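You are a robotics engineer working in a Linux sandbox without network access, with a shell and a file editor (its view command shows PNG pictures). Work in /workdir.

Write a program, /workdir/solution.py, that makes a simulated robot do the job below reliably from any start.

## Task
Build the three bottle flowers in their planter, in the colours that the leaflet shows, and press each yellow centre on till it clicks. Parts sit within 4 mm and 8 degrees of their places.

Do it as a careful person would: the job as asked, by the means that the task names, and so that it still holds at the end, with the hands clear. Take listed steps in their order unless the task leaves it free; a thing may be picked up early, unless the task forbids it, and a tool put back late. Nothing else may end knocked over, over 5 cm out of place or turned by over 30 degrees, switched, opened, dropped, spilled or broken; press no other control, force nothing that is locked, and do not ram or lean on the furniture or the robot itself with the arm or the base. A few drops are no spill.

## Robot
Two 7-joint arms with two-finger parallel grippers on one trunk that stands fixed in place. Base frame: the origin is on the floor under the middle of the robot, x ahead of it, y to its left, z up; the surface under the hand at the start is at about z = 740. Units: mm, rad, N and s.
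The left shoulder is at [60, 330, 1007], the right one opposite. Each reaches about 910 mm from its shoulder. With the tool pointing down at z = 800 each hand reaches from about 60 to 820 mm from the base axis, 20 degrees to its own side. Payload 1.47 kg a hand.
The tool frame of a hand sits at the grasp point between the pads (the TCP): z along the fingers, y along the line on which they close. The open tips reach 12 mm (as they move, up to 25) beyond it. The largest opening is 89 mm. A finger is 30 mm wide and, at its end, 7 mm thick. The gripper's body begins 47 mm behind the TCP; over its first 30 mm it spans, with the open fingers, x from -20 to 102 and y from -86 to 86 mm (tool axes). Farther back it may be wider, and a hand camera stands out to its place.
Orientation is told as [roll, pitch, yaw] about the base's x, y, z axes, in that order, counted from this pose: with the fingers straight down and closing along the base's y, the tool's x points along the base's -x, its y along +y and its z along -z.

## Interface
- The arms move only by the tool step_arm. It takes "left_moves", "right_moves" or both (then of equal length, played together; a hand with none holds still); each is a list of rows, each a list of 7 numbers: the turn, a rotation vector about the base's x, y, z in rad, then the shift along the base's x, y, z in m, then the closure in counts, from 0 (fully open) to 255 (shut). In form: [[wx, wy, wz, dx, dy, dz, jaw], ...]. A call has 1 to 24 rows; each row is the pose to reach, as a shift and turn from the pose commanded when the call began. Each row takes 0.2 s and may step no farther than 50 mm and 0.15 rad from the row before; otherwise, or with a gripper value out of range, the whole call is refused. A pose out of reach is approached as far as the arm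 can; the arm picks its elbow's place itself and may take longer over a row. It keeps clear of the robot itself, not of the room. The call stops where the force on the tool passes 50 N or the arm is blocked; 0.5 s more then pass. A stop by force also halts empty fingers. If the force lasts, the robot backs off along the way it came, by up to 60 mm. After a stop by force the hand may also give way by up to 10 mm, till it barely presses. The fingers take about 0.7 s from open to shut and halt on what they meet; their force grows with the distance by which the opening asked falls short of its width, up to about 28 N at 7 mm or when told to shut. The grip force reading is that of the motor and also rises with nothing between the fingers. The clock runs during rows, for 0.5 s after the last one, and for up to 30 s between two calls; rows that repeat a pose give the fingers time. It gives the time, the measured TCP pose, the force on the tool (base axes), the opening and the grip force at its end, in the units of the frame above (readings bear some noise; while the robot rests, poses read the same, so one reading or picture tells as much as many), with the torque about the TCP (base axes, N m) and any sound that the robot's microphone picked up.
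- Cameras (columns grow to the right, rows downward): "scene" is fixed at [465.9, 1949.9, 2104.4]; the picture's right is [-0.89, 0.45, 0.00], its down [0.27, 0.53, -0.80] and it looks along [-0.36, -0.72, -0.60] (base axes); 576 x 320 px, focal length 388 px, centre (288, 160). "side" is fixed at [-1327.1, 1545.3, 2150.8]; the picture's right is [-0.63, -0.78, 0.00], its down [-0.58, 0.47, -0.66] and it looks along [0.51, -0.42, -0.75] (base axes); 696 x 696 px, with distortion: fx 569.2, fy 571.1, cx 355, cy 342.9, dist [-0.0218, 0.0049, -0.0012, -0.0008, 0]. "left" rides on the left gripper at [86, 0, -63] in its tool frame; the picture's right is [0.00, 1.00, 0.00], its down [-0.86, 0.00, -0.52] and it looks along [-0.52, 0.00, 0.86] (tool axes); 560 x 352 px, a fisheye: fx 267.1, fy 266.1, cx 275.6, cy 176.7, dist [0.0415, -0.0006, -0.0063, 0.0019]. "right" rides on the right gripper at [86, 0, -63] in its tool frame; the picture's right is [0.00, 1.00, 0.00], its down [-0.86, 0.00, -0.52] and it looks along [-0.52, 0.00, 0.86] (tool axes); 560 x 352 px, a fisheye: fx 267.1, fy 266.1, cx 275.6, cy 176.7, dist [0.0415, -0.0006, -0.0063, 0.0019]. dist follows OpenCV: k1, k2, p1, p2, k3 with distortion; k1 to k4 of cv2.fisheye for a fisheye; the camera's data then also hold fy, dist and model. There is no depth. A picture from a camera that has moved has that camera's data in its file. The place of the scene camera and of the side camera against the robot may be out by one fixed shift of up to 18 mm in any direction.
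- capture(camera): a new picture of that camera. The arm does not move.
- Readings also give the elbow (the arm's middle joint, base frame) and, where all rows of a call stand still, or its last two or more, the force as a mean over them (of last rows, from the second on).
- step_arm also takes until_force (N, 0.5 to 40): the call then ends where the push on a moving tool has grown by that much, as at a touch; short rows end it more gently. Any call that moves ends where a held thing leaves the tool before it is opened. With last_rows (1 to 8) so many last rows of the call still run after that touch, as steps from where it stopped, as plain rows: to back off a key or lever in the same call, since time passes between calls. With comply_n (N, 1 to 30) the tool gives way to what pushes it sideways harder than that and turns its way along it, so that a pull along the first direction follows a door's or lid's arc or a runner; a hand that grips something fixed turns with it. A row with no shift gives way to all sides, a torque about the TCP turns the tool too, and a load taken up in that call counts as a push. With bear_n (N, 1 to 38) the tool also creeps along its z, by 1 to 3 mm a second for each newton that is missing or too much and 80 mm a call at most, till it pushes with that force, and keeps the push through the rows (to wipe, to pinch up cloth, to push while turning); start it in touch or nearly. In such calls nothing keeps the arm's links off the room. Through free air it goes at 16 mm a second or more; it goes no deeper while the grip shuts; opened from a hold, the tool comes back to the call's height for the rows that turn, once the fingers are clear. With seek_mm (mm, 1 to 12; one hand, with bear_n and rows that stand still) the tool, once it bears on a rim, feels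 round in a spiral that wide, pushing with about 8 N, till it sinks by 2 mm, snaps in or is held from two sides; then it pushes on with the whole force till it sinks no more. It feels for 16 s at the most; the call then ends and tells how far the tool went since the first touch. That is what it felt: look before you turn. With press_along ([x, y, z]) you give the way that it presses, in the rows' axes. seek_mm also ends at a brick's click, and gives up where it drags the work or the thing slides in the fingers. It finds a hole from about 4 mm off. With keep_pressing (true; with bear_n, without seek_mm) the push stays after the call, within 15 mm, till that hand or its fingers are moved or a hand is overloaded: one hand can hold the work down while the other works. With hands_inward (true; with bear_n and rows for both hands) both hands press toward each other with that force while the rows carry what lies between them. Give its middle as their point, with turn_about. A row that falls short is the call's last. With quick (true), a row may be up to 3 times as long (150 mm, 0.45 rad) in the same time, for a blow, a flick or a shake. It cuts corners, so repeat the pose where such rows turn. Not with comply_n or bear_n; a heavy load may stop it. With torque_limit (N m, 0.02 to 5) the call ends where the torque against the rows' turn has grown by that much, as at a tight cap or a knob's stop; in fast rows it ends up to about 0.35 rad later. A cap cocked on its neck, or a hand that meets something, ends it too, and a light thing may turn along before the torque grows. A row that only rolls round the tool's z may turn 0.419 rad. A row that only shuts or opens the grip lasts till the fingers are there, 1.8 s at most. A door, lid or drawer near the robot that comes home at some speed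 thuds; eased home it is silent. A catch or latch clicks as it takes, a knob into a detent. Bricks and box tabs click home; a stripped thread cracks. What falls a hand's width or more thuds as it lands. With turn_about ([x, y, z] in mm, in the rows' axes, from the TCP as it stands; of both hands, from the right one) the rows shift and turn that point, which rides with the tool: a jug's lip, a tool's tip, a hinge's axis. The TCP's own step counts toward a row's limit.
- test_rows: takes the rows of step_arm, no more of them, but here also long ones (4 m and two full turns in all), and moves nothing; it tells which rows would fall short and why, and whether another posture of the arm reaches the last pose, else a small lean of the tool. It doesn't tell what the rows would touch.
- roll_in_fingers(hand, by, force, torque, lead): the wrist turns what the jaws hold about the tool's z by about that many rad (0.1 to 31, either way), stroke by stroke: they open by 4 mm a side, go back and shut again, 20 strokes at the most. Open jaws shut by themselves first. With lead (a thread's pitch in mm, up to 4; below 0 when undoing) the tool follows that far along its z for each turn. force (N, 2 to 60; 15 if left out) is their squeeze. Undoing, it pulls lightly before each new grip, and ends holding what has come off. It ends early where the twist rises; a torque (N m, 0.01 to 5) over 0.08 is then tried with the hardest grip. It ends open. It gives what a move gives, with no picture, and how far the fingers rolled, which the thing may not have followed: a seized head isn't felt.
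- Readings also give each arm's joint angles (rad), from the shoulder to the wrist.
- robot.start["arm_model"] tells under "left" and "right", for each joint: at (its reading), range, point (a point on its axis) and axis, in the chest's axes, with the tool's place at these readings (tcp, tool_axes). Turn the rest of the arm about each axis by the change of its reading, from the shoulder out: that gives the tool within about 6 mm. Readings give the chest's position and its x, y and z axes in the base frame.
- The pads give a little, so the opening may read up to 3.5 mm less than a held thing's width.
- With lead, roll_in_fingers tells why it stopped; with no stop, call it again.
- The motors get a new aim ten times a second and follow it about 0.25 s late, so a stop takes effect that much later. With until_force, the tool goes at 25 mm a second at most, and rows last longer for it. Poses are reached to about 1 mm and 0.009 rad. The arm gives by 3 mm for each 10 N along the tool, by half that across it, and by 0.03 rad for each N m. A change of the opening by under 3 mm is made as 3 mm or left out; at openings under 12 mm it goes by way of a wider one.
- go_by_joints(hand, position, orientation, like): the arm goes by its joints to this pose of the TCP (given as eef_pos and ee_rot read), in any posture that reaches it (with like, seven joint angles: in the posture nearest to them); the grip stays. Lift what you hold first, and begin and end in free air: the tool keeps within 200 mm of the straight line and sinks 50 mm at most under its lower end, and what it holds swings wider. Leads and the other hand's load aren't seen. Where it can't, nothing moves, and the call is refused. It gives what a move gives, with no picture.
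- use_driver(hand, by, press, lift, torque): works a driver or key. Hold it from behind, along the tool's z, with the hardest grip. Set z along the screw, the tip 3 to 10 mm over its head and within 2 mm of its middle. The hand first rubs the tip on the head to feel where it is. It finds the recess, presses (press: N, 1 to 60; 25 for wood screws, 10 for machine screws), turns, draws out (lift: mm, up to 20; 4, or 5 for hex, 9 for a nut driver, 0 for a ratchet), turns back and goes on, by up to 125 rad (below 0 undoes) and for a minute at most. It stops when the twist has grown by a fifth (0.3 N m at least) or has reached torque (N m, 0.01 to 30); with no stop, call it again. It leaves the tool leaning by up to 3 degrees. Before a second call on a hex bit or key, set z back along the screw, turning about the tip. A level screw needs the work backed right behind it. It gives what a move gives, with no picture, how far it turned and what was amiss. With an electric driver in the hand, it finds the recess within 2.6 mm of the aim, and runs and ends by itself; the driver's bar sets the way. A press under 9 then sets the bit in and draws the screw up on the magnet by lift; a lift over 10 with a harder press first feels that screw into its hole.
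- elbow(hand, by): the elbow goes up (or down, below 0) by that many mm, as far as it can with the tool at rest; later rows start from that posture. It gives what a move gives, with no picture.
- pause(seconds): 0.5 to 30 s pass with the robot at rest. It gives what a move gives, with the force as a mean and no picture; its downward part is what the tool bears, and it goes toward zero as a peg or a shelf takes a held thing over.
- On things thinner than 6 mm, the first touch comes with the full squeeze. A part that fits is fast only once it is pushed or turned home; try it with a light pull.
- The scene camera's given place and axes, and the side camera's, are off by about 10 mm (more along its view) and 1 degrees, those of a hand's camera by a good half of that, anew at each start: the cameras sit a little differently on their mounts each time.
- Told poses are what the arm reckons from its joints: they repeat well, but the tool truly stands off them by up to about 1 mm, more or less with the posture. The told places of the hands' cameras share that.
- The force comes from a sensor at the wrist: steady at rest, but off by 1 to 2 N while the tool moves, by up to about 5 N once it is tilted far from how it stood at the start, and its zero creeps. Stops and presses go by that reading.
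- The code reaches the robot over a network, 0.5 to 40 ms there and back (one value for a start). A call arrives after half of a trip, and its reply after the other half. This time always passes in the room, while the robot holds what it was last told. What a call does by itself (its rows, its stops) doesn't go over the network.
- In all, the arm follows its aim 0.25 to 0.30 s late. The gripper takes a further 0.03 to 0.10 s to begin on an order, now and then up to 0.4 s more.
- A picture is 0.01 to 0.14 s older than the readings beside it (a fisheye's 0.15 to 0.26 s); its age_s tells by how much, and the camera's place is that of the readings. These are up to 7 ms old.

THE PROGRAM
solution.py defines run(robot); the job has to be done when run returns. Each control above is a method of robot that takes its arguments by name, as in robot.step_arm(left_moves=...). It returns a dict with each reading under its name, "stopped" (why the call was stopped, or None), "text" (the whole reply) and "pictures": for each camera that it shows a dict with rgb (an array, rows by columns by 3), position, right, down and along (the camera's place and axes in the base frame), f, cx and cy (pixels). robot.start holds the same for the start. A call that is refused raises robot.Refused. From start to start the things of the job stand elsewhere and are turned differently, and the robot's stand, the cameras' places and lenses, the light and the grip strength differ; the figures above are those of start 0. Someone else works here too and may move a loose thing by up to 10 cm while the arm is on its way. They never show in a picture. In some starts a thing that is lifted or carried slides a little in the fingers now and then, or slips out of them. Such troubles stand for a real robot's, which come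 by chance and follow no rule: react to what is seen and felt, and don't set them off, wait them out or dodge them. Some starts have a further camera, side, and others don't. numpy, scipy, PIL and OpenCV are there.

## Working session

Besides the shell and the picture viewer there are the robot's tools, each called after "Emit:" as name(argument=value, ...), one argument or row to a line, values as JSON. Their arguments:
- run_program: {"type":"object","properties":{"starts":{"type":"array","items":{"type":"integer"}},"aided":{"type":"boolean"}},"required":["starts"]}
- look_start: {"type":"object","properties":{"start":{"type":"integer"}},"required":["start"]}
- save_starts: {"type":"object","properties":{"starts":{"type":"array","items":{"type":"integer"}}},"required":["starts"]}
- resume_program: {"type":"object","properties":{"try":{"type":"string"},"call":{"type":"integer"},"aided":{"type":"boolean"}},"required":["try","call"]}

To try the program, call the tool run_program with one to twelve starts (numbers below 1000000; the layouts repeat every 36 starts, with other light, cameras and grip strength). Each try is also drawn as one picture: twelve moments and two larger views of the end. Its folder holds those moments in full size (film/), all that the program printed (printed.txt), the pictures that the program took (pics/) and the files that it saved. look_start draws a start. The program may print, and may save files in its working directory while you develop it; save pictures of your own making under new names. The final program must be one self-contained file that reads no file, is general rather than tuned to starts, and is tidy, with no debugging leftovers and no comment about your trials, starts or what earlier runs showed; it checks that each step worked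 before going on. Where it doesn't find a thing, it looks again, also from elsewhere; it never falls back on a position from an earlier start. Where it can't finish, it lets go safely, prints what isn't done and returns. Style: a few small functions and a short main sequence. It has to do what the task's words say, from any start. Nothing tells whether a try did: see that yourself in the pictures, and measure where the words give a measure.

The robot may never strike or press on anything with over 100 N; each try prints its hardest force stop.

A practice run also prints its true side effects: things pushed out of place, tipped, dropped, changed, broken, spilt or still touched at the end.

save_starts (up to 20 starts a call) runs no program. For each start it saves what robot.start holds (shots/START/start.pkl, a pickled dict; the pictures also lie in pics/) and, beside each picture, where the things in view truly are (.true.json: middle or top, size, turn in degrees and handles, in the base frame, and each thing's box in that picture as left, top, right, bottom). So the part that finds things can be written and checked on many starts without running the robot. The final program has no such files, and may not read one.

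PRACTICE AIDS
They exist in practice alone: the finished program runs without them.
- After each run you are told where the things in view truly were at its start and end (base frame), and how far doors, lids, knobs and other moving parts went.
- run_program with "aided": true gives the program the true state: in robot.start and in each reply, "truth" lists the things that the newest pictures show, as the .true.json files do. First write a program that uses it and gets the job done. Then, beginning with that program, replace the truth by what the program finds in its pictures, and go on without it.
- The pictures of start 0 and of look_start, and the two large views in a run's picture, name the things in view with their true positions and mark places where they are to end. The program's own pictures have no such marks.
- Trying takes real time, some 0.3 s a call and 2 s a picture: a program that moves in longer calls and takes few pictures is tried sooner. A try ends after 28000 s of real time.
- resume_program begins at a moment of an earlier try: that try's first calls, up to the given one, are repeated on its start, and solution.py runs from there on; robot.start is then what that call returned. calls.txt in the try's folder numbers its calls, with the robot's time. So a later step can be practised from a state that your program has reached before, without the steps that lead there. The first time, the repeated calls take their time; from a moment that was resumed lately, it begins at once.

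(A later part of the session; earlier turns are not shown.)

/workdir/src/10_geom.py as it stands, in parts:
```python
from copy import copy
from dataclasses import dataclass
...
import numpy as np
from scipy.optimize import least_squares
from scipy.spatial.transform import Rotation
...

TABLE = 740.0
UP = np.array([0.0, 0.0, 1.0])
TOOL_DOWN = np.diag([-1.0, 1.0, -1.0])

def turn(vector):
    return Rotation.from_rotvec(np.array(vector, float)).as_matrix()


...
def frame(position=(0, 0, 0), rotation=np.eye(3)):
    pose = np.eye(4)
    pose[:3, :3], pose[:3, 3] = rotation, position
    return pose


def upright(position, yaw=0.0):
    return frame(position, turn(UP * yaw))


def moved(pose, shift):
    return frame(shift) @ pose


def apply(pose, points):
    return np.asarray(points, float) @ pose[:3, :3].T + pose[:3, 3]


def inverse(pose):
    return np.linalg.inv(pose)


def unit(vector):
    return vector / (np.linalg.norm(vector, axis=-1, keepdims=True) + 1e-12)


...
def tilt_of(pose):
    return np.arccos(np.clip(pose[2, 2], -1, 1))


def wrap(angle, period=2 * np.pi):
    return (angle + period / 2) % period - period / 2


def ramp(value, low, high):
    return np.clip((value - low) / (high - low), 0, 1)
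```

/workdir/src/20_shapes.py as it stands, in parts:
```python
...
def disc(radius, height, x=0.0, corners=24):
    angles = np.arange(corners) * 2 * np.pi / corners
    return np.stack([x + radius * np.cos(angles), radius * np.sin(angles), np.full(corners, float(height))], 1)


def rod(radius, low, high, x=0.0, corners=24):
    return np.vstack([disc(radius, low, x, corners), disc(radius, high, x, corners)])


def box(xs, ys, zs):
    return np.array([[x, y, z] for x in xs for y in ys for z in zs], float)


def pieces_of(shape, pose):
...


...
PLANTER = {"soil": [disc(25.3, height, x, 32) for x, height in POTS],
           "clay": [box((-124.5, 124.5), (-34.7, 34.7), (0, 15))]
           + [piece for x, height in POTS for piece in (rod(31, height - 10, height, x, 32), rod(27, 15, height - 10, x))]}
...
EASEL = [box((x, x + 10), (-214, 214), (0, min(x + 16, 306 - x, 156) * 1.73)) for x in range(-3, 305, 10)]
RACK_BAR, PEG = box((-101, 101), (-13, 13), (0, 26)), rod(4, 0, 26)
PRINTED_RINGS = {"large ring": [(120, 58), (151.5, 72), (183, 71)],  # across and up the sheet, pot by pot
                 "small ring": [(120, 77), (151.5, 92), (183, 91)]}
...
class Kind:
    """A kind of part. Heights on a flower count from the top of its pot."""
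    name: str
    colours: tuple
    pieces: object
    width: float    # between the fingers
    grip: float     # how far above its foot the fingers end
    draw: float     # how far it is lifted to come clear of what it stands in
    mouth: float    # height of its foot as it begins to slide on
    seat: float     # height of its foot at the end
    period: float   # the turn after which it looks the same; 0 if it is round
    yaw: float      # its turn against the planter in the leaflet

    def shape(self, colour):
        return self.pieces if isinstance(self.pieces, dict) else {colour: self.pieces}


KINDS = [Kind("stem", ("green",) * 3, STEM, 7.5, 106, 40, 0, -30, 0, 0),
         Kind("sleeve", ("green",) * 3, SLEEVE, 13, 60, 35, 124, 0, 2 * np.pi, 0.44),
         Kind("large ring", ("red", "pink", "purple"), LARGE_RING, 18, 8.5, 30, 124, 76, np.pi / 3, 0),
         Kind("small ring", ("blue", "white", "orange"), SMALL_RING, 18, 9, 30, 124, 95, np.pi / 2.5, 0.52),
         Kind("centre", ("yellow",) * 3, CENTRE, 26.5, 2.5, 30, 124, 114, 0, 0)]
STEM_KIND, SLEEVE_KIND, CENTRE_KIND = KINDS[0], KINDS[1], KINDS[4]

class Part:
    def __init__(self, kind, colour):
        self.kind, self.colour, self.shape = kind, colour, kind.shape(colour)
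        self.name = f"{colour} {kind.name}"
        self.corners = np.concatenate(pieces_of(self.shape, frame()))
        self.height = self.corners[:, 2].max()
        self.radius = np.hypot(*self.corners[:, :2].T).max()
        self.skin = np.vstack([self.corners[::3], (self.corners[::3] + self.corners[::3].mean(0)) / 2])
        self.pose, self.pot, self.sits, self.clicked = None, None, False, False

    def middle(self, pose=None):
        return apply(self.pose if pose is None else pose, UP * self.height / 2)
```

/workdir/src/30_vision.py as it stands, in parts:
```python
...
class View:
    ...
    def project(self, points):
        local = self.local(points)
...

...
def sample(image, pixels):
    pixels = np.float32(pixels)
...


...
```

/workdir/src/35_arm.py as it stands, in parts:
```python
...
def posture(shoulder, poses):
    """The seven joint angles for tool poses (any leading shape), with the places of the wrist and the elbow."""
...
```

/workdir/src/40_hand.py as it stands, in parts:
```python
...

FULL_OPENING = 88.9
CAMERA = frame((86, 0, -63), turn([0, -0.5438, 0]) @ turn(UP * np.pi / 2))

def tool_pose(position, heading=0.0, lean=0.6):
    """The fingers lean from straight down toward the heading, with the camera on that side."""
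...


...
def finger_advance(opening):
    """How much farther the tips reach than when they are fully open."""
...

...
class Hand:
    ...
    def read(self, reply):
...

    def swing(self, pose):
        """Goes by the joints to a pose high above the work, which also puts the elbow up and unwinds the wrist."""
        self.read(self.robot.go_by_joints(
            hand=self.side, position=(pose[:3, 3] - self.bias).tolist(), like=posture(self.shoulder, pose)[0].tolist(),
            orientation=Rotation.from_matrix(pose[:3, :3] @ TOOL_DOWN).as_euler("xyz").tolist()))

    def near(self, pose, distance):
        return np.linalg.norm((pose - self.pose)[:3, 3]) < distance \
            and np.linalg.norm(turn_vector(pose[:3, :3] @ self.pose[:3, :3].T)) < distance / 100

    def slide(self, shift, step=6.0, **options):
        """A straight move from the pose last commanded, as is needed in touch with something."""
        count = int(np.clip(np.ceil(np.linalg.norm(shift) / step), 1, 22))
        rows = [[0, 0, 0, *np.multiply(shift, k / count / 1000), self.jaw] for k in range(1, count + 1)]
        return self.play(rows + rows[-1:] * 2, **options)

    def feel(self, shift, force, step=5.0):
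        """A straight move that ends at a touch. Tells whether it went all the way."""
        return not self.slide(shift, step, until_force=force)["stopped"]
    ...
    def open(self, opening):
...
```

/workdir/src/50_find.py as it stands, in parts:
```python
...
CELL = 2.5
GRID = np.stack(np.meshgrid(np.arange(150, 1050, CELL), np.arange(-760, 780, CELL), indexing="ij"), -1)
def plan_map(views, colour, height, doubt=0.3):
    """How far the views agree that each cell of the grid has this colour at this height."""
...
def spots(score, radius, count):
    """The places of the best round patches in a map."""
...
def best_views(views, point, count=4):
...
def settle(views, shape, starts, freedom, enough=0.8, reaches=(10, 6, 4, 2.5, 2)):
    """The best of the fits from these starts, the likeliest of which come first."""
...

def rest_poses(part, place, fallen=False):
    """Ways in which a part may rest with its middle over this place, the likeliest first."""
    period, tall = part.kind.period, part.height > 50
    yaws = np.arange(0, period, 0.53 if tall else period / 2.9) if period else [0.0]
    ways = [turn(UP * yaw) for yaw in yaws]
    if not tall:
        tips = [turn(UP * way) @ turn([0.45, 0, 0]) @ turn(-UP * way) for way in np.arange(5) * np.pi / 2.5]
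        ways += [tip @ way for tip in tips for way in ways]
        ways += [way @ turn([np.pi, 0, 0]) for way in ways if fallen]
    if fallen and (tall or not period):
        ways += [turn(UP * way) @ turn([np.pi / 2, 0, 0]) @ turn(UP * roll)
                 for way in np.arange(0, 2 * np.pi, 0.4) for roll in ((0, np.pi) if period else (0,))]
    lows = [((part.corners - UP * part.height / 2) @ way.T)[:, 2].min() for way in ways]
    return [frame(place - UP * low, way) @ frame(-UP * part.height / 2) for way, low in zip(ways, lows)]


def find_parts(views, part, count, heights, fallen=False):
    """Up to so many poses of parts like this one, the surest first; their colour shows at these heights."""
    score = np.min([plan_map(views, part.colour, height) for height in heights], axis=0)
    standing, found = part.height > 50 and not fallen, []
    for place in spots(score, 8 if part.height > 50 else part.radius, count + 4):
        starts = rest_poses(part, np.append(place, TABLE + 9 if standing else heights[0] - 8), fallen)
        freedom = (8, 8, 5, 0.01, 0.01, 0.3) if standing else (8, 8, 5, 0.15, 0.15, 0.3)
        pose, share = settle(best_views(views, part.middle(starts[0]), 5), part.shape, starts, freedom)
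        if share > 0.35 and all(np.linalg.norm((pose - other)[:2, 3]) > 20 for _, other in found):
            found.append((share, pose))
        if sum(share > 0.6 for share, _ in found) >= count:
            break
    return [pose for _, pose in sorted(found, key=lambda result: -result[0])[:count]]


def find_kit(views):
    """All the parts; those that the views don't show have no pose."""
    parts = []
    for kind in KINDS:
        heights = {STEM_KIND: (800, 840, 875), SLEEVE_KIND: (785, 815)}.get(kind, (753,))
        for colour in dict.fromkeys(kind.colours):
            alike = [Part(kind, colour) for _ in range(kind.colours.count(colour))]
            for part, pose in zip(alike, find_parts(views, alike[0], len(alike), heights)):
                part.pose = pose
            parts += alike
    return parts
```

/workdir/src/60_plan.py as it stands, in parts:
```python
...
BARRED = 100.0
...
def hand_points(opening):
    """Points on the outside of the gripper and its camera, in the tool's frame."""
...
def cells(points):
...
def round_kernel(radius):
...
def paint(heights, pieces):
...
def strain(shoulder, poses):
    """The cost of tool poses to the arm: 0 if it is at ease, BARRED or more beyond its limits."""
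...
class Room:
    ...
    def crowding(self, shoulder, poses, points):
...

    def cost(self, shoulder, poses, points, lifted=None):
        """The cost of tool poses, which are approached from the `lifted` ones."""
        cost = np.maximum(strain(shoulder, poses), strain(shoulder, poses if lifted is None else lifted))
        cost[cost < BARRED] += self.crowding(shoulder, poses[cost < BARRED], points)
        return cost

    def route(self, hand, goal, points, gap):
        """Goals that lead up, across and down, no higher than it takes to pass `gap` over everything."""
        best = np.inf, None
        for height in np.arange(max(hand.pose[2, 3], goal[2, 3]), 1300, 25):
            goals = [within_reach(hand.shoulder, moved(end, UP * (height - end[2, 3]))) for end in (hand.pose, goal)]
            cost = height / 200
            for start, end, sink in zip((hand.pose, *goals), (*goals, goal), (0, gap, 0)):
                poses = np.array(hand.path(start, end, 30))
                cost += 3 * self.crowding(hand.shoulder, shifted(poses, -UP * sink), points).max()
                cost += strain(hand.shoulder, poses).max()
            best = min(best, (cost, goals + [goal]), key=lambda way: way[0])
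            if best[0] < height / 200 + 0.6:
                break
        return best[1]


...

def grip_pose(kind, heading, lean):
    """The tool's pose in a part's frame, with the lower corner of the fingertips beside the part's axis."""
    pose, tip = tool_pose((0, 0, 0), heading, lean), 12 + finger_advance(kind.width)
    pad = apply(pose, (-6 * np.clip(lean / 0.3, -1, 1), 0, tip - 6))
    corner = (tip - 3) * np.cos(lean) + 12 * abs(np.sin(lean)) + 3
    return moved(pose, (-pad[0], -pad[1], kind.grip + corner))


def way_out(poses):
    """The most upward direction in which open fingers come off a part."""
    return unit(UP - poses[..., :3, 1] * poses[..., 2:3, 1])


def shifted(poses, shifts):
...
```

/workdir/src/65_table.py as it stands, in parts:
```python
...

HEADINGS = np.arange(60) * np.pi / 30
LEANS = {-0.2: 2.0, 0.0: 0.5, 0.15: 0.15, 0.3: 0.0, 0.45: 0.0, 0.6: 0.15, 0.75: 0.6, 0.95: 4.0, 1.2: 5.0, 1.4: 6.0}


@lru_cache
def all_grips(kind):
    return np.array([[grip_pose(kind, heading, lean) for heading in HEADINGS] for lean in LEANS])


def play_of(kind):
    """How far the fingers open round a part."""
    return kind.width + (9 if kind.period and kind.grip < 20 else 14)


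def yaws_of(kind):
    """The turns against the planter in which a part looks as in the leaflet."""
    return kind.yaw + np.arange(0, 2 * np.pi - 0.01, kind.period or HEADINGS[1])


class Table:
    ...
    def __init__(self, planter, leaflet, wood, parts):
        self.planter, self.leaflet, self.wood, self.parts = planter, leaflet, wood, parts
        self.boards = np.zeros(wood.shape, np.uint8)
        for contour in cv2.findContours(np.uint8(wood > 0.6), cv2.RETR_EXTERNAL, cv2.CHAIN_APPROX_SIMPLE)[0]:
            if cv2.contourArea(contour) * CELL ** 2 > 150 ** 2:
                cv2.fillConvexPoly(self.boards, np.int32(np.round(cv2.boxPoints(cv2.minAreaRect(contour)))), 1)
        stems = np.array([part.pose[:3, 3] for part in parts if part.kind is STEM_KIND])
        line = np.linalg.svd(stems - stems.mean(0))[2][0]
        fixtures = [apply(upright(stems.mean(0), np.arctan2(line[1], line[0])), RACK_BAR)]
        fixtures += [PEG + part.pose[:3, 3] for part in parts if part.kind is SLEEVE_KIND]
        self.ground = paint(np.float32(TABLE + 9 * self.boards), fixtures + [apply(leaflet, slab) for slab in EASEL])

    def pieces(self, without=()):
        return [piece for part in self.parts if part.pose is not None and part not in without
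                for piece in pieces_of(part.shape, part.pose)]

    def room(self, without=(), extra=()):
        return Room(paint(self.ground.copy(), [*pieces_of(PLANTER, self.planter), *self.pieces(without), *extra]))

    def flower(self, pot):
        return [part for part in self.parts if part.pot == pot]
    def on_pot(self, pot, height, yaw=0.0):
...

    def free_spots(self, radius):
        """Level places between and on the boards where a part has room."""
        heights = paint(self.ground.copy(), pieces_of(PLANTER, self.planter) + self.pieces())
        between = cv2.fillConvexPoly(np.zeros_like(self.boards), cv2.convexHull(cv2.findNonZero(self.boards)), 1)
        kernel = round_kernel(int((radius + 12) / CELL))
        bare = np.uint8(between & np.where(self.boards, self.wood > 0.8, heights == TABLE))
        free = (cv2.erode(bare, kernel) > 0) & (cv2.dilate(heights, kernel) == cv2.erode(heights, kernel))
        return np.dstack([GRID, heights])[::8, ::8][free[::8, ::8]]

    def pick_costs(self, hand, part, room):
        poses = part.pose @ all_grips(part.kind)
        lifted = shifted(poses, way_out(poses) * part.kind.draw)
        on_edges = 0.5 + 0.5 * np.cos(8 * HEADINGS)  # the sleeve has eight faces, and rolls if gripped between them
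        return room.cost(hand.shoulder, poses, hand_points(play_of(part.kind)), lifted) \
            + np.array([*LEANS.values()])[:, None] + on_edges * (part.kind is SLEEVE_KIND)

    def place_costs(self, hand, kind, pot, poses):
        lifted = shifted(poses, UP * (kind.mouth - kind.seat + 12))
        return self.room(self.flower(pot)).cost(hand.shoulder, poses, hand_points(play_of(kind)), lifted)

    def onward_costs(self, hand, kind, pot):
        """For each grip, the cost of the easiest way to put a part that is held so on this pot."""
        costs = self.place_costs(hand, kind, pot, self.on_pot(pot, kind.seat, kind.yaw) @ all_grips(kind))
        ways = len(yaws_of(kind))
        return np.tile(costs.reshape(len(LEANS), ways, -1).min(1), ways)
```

```bash
cd /workdir && python3 - <<'P'
def sub(f,a,b):
    t=open(f).read(); assert t.count(a)==1,(f,a,t.count(a)); open(f,'w').write(t.replace(a,b))
def tail(f,a,b):
    t=open(f).read(); assert t.count(a)==1,(f,a); open(f,'w').write(t[:t.index(a)]+b)
def between(f,a,z,b):
    t=open(f).read(); assert t.count(a)==1 and t.count(z)==1,(f,a,z); open(f,'w').write(t[:t.index(a)]+b+t[t.index(z):])
sub('src/10_geom.py','from scipy.optimize','from scipy.ndimage import gaussian_filter\nfrom scipy.optimize')
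f='src/20_shapes.py'
sub(f,'''RACK_BAR, PEG = box((-101, 101), (-13, 13), (0, 26)), rod(4, 0, 26)
''','''RACK_BAR, SLEEVE_PEG = box((-101, 101), (-13, 13), (0, 26)), rod(4, 0, 26)
RING_PEGS = [rod(4, 0, 22) + (x, y, 0) for x in (-93, 0, 93) for y in (-55, 73)]
''')
tail(f,'class Part:','''class Part:
    def __init__(self, kind, colour):
        self.kind, self.colour, self.shape = kind, colour, kind.shape(colour)
        self.name = f"{colour} {kind.name}"
        self.corners = np.concatenate(pieces_of(self.shape, frame()))
        self.height = self.corners[:, 2].max()
        self.radius = np.hypot(*self.corners[:, :2].T).max()
        self.tall = self.height > 50
        self.skin = np.vstack([self.corners[::3], (self.corners[::3] + self.corners[::3].mean(0)) / 2])
        self.pose = self.last_seen = self.pot = None
        self.sits, self.misses = False, []

    def middle(self, pose=None):
        return apply(self.pose if pose is None else pose, UP * self.height / 2)

    def lose(self, pose):
        self.pose, self.last_seen = None, self.middle(pose)

    def fallen(self):
        return self.pose is not None and tilt_of(self.pose) > 0.9

    def width(self):
        """What the fingers close on: a fallen ring is taken by the tips of its petals."""
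        return 1.95 * self.radius if self.fallen() and not self.tall else self.kind.width

    def play(self):
        """How far the fingers open round it."""
        return min(self.width() + 14, FULL_OPENING) if self.fallen() else self.kind.play
''')
sub(f,'''    width: float    # between the fingers
''','''    width: float    # between the fingers
    play: float     # how far they open round it
''')
for a,b in (('STEM, 7.5,','STEM, 7.5, 21.5,'),('SLEEVE, 13,','SLEEVE, 13, 27,'),('LARGE_RING, 18,','LARGE_RING, 18, 27,'),('SMALL_RING, 18,','SMALL_RING, 18, 27,'),('CENTRE, 26.5,','CENTRE, 26.5, 40.5,')): sub(f,a,b)
sub('src/40_hand.py','FULL_OPENING = 88.9\n','')
sub('src/10_geom.py','TABLE = 740.0\n','TABLE = 740.0\nFULL_OPENING = 88.9\n')

f='src/40_hand.py'
between(f,'    def swing(self','    def near(self','''    def swing(self, pose):
        """Goes by the joints to a pose high above the work, which also puts the elbow up and unwinds the wrist."""
        angles = Rotation.from_matrix(pose[:3, :3] @ TOOL_DOWN).as_euler("xyz")
        try:
            self.read(self.robot.go_by_joints(hand=self.side, position=(pose[:3, 3] - self.bias).tolist(),
                                              orientation=angles.tolist(), like=posture(self.shoulder, pose)[0].tolist()))
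        except self.robot.Refused:
            return False
        return True

    def raise_elbow(self):
        """Brings the elbow back up if it has swung aside, which costs reach."""
        sag = posture(self.shoulder, self.pose)[2] - self.reply[self.side + "_elbow"]
        if np.linalg.norm(sag) > 80 and sag[2] > 5:
            with suppress(self.robot.Refused):
                self.read(self.robot.elbow(hand=self.side, by=float(sag[2])))

''')
sub('src/10_geom.py','from copy import copy','from contextlib import suppress\nfrom copy import copy')

f='src/50_find.py'
between(f,'def rest_poses(','def find_kit(','''def rest_poses(part, place, fallen=False):
    """Ways in which a part may rest over this place, the likeliest first."""
    period = part.kind.period
    ways = [turn(UP * yaw) for yaw in (np.arange(0, period, 0.53 if part.tall else period / 2.9) if period else [0])]
    if not part.tall:
        tips = [turn(UP * way) @ turn([0.45, 0, 0]) @ turn(-UP * way) for way in np.arange(5) * np.pi / 2.5]
        ways += [tip @ way for tip in tips for way in ways]
        ways += [way @ turn([np.pi, 0, 0]) for way in ways if fallen and period]
    if fallen:
        rolls = (0, np.pi) if part.tall else (0, period / 2) if period else (0,)
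        ways += [turn(UP * way) @ turn([tilt, 0, 0]) @ turn(UP * roll) for tilt in (1.57, 1.05, 2.1)
                 for way in np.arange(12) * np.pi / 6 for roll in rolls]
    lows = [((part.corners - UP * part.height / 2) @ way.T)[:, 2].min() for way in ways]
    return [frame(place - UP * low, way) @ frame(-UP * part.height / 2) for way, low in zip(ways, lows)]


def find_parts(views, part, count):
    """Up to so many poses of standing parts like this one, the surest first."""
    heights = {STEM_KIND: (800, 840, 875), SLEEVE_KIND: (785, 815)}.get(part.kind, (753,))
    score, found = np.min([plan_map(views, part.colour, height) for height in heights], axis=0), []
    for place in spots(score, 8 if part.tall else part.radius, count + 4):
        starts = rest_poses(part, np.append(place, TABLE + (9 if part.tall else 5)))
        freedom = (8, 8, 5, 0.01, 0.01, 0.3) if part.tall else (8, 8, 5, 0.15, 0.15, 0.3)
        pose, share = settle(best_views(views, part.middle(starts[0]), 5), part.shape, starts, freedom)
        if share > 0.35 and all(np.linalg.norm((pose - other)[:2, 3]) > 20 for _, other in found):
            found.append((share, pose))
        if sum(share > 0.6 for share, _ in found) >= count:
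            break
    return [pose for _, pose in sorted(found, key=lambda result: -result[0])[:count]]


def poses_along(cloud, part):
    """Poses of a stem that lies along a cloud of points, either way round."""
    middle, line = cloud.mean(0), np.linalg.svd(cloud - cloud.mean(0), full_matrices=False)[2][0]
    ways = [turn(UP * np.arctan2(y, x)) @ turn([0, np.arccos(z), 0]) for x, y, z in (line, -line)]
    return [frame(middle, way) @ frame(-UP * (part.height / 2 + shift)) for shift in (-8, -28, 12) for way in ways]


def find_stray(views, part):
    """The pose of a part that may lie anywhere and any way up, or None."""
    heights = np.arange(TABLE + 5, TABLE + 200, 7)
    layers = np.stack([plan_map(views, part.colour, height, 1) for height in heights], -1)
    where = np.argwhere(layers > 0.55)
    cloud = np.column_stack([GRID[where[:, 0], where[:, 1]], heights[where[:, 2]]])
    density = gaussian_filter(np.float32(layers > 0.55), (part.radius / 2 / CELL,) * 2 + (1,))[tuple(where.T)]
    best = None, 0.35
    for _ in range(3):
        if len(cloud) < 20 or best[1] > 0.55:
            break
        peak = cloud[density.argmax()]
        near = np.linalg.norm(cloud - peak, axis=1) < max(part.height, 2 * part.radius)
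        if part.kind is STEM_KIND:
            starts = poses_along(cloud[near], part)
        else:
            starts = rest_poses(part, np.append(cloud[near, :2].mean(0), TABLE + 5), True)
            starts += [moved(start, UP * (peak[2] - part.middle(start)[2])) for start in starts if peak[2] > TABLE + 35]
        result = settle(views, part.shape, starts, (8, 8, 6, 0.15, 0.15, 0.25), 1 if part.tall else 0.8)
        best = max(best, result, key=lambda result: result[1])
        cloud, density = cloud[~near], density[~near]
    return best[0]


def hole_side(views, part):
    """The pose of a centre, turned over if the views show the hole in its foot at the other end."""
    votes = 0
    for view in views:
        facing = unit(view.pose[:3, 3] - part.middle()) @ part.pose[:3, 2]
        inner, outer = (sample(view.hsv[..., 2], view.project(apply(part.pose, disc(radius, part.height * (facing > 0))))[None])
                        for radius in (2, 9))
        votes += facing * (ramp(inner.min() / np.median(outer), 0.7, 0.9) - 0.5)
    return part.pose if votes >= 0 else part.pose @ frame(UP * part.height, turn([np.pi, 0, 0]))


''')
sub(f,'''        heights = {STEM_KIND: (800, 840, 875), SLEEVE_KIND: (785, 815)}.get(kind, (753,))
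''','')
sub(f,'find_parts(views, alike[0], len(alike), heights)','find_parts(views, alike[0], len(alike))')

f='src/60_plan.py'
between(f,'    def cost(self','    def route(self','''    def cost(self, shoulder, poses, points, lifted=None, base=0):
        """The cost of tool poses, which are approached from the `lifted` ones."""
        cost = base + np.maximum(strain(shoulder, poses), strain(shoulder, poses if lifted is None else lifted))
        free = np.flatnonzero(cost < BARRED)
        for batch in np.array_split(free, len(free) // 200 + 1):
            cost.flat[batch] += self.crowding(shoulder, poses.reshape(-1, 4, 4)[batch], points)
        return cost

    def hides(self, point, eyes):
        """For each eye, whether something stands between it and the point."""
        sight = point + (eyes - point)[:, None] * np.linspace(0.15, 1, 40)[:, None]
        return (sight[..., 2] < self.levels[2][cells(sight)]).any(1)

''')
between(f,'def grip_pose(','def way_out(','''def grip_pose(width, heading, lean):
    """The tool's pose with the lower corner of the fingertips at height 0 and the pads beside the z axis."""
    pose, tip = tool_pose((0, 0, 0), heading, lean), 12 + finger_advance(width)
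    pad = apply(pose, (-6 * np.clip(lean / 0.3, -1, 1), 0, tip - 6))
    corner = (tip - 3) * np.cos(lean) + 12 * abs(np.sin(lean)) + 3
    return moved(pose, (-pad[0], -pad[1], corner))


def lean_in_hand(held):
    """The tool's lean when a part that is held like this stands upright."""
    return np.arctan2(held[0, 2], -held[2, 2])


def setting_down(part, held, opening):
    """The tool's pose that has the held part as nearly upright as a level top at the origin allows, and its cost."""
    lean, best = lean_in_hand(held), (None, np.inf)
    for allowed in np.linspace(np.clip(lean, -1.3, 1.3), 0, 20):
        pose = frame(rotation=held[:3, :3].T @ turn([0, allowed - lean, 0]))
        low, lowest = (apply(pose, points)[:, 2].min() for points in (apply(held, part.corners), hand_points(opening)))
        drop = max(0, low - lowest + 1)
        cost = abs(allowed - lean) + drop / 25
        if cost < best[1]:
            best = moved(pose, (*-part.middle(pose @ held)[:2], drop - low)), cost
    return best


''')

f='src/65_table.py'
between(f,'HEADINGS = np.arange','def yaws_of(','''HEADINGS = np.arange(60) * np.pi / 30
LEANS = {-0.2: 2.0, 0.0: 0.5, 0.15: 0.15, 0.3: 0.0, 0.45: 0.0, 0.6: 0.15, 0.75: 0.6, 0.9: 3.0}  # with their costs


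@lru_cache
def all_grips(kind):
    """The ways to hold a standing part, in its frame, by lean and heading."""
    return shifted([[grip_pose(kind.width, heading, lean) for heading in HEADINGS] for lean in LEANS], UP * kind.grip)


def sections(part):
    """The outlines on which the fingers can close when a part has fallen."""
    heights = {STEM_KIND: (110, 95, 80), SLEEVE_KIND: (58,)}.get(part.kind)
    return [apply(part.pose, points) for points in
            ([disc(part.kind.width / 2, height, corners=60) for height in heights] if heights else [part.corners])]


''')
between(f,'''        for contour in cv2.findContours''','''    def pieces(self''','''        stems = np.array([part.pose[:3, 3] for part in parts if part.kind is STEM_KIND])
        line = np.linalg.svd(stems - stems.mean(0))[2][0]
        fixtures = [apply(upright(stems.mean(0), np.arctan2(line[1], line[0])), RACK_BAR)]
        fixtures += [SLEEVE_PEG + part.pose[:3, 3] for part in parts if part.kind is SLEEVE_KIND]
        for contour in cv2.findContours(np.uint8(wood > 0.6), cv2.RETR_EXTERNAL, cv2.CHAIN_APPROX_SIMPLE)[0]:
            if cv2.contourArea(contour) * CELL ** 2 > 150 ** 2:
                middle, _, angle = outline = cv2.minAreaRect(contour)
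                cv2.fillConvexPoly(self.boards, np.int32(np.round(cv2.boxPoints(outline))), 1)
                board = upright([*GRID[0, 0] + np.flip(middle) * CELL, TABLE], wrap(-np.radians(angle), np.pi / 2))
                if np.linalg.norm(board[:3, 3] - stems.mean(0)) > 250:
                    fixtures += [apply(board, peg) for peg in RING_PEGS]
        self.ground = paint(np.float32(TABLE + 9 * self.boards), fixtures + [apply(leaflet, slab) for slab in EASEL])

''')
tail(f,'    def free_spots(','''    def free_spots(self, radius):
        """Level places between and on the boards where a part has room, and how much room there is to spare."""
        heights = paint(self.ground.copy(), pieces_of(PLANTER, self.planter) + self.pieces())
        between = cv2.fillConvexPoly(np.zeros_like(self.boards), cv2.convexHull(cv2.findNonZero(self.boards)), 1)
        level = cv2.morphologyEx(heights, cv2.MORPH_GRADIENT, round_kernel(1)) == 0
        bare = np.uint8(between & level & (heights == TABLE + 9 * self.boards))
        spare = cv2.distanceTransform(bare, cv2.DIST_L2, 5)[::10, ::10] * CELL - radius
        return np.dstack([GRID, heights])[::10, ::10][spare > 8], spare[spare > 8]

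    def fallen_grasps(self, part):
        """Tool poses from above in which the fingers close squarely on a fallen part, with their costs."""
        ways = []
        for points in sections(part):
            for heading in HEADINGS + np.arctan2(part.pose[1, 2], part.pose[0, 2]):
                across = turn(UP * heading)[:, 1]
                near, far = (points[side > side.max() - 0.3].mean(0) for side in (points @ across, -points @ across))
                skew, (x, y, z) = np.linalg.norm(np.cross(unit(far - near), across)), (near + far) / 2
                place = x, y, np.clip(self.ground[cells(np.array([x, y]))] + 1, z - 8, z - 1.5)
                ways += [(moved(grip_pose(part.width(), heading, lean), place), (skew / 0.06) ** 2)
                         for lean in np.arange(-0.45, 1, 0.15) if skew < (0.05 if part.tall else 0.15)]
        return np.array([way[0] for way in ways]).reshape(-1, 4, 4), np.array([way[1] for way in ways])

    def picks(self, hand, part, room):
        """Tool poses to grip a part with where it is, each a little higher if it lacks room, and their costs."""
        if part.fallen():
            grasps, base = self.fallen_grasps(part)
        else:
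            on_edges = 0.5 + 0.5 * np.cos(8 * HEADINGS)  # the sleeve has eight faces, and rolls if gripped between them
            grasps = part.pose @ all_grips(part.kind)
            base = np.array([*LEANS.values()])[:, None] + on_edges * (part.kind is SLEEVE_KIND)
        for miss in part.misses:
            base = base + 3 * ramp(np.linalg.norm((grasps - miss)[..., :3, :3], axis=(-1, -2)), 1.0, 0.3)
        costs = np.full(base.shape, BARRED)
        for lift, price in ((0, 0), (3, 1), (3, 4)):
            grasps = shifted(grasps, UP * lift * (costs >= BARRED)[..., None])
            lifted = shifted(grasps, way_out(grasps) * part.kind.draw)
            costs = np.minimum(costs, room.cost(hand.shoulder, grasps, hand_points(part.play()), lifted,
                                                base + price + BARRED * (costs < BARRED)))
        return grasps, costs

    def place_costs(self, hand, kind, pot, poses):
        lifted = shifted(poses, UP * (kind.mouth - kind.seat + 12))
        return self.room(self.flower(pot)).cost(hand.shoulder, poses, hand_points(kind.play), lifted)

    def onward_costs(self, hand, part, grasps, pot):
        """For each grasp, the cost of going on to this pot, or with no pot, of setting the part down upright."""
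        kind = part.kind
        if not part.fallen():
            costs = 0 * grasps[..., 0, 0] if pot is None else \\
                self.place_costs(hand, kind, pot, self.on_pot(pot, kind.seat, kind.yaw) @ all_grips(kind))
            ways = len(yaws_of(kind))
            return np.tile(costs.reshape(len(LEANS), ways, -1).min(1), ways)
        if kind is STEM_KIND and pot is not None:
            seats = np.array([self.on_pot(pot, kind.seat, yaw) for yaw in HEADINGS[::2]])
            return self.place_costs(hand, kind, pot, seats[:, None] @ inverse(part.pose) @ grasps).min(0)
        if kind is STEM_KIND or pot is not None:
            return np.full(len(grasps), 0 if pot is None else BARRED)
        return np.array([4 * setting_down(part, inverse(grasp) @ part.pose, part.play())[1] for grasp in grasps])
''')
P
```

```text
(no output)
```

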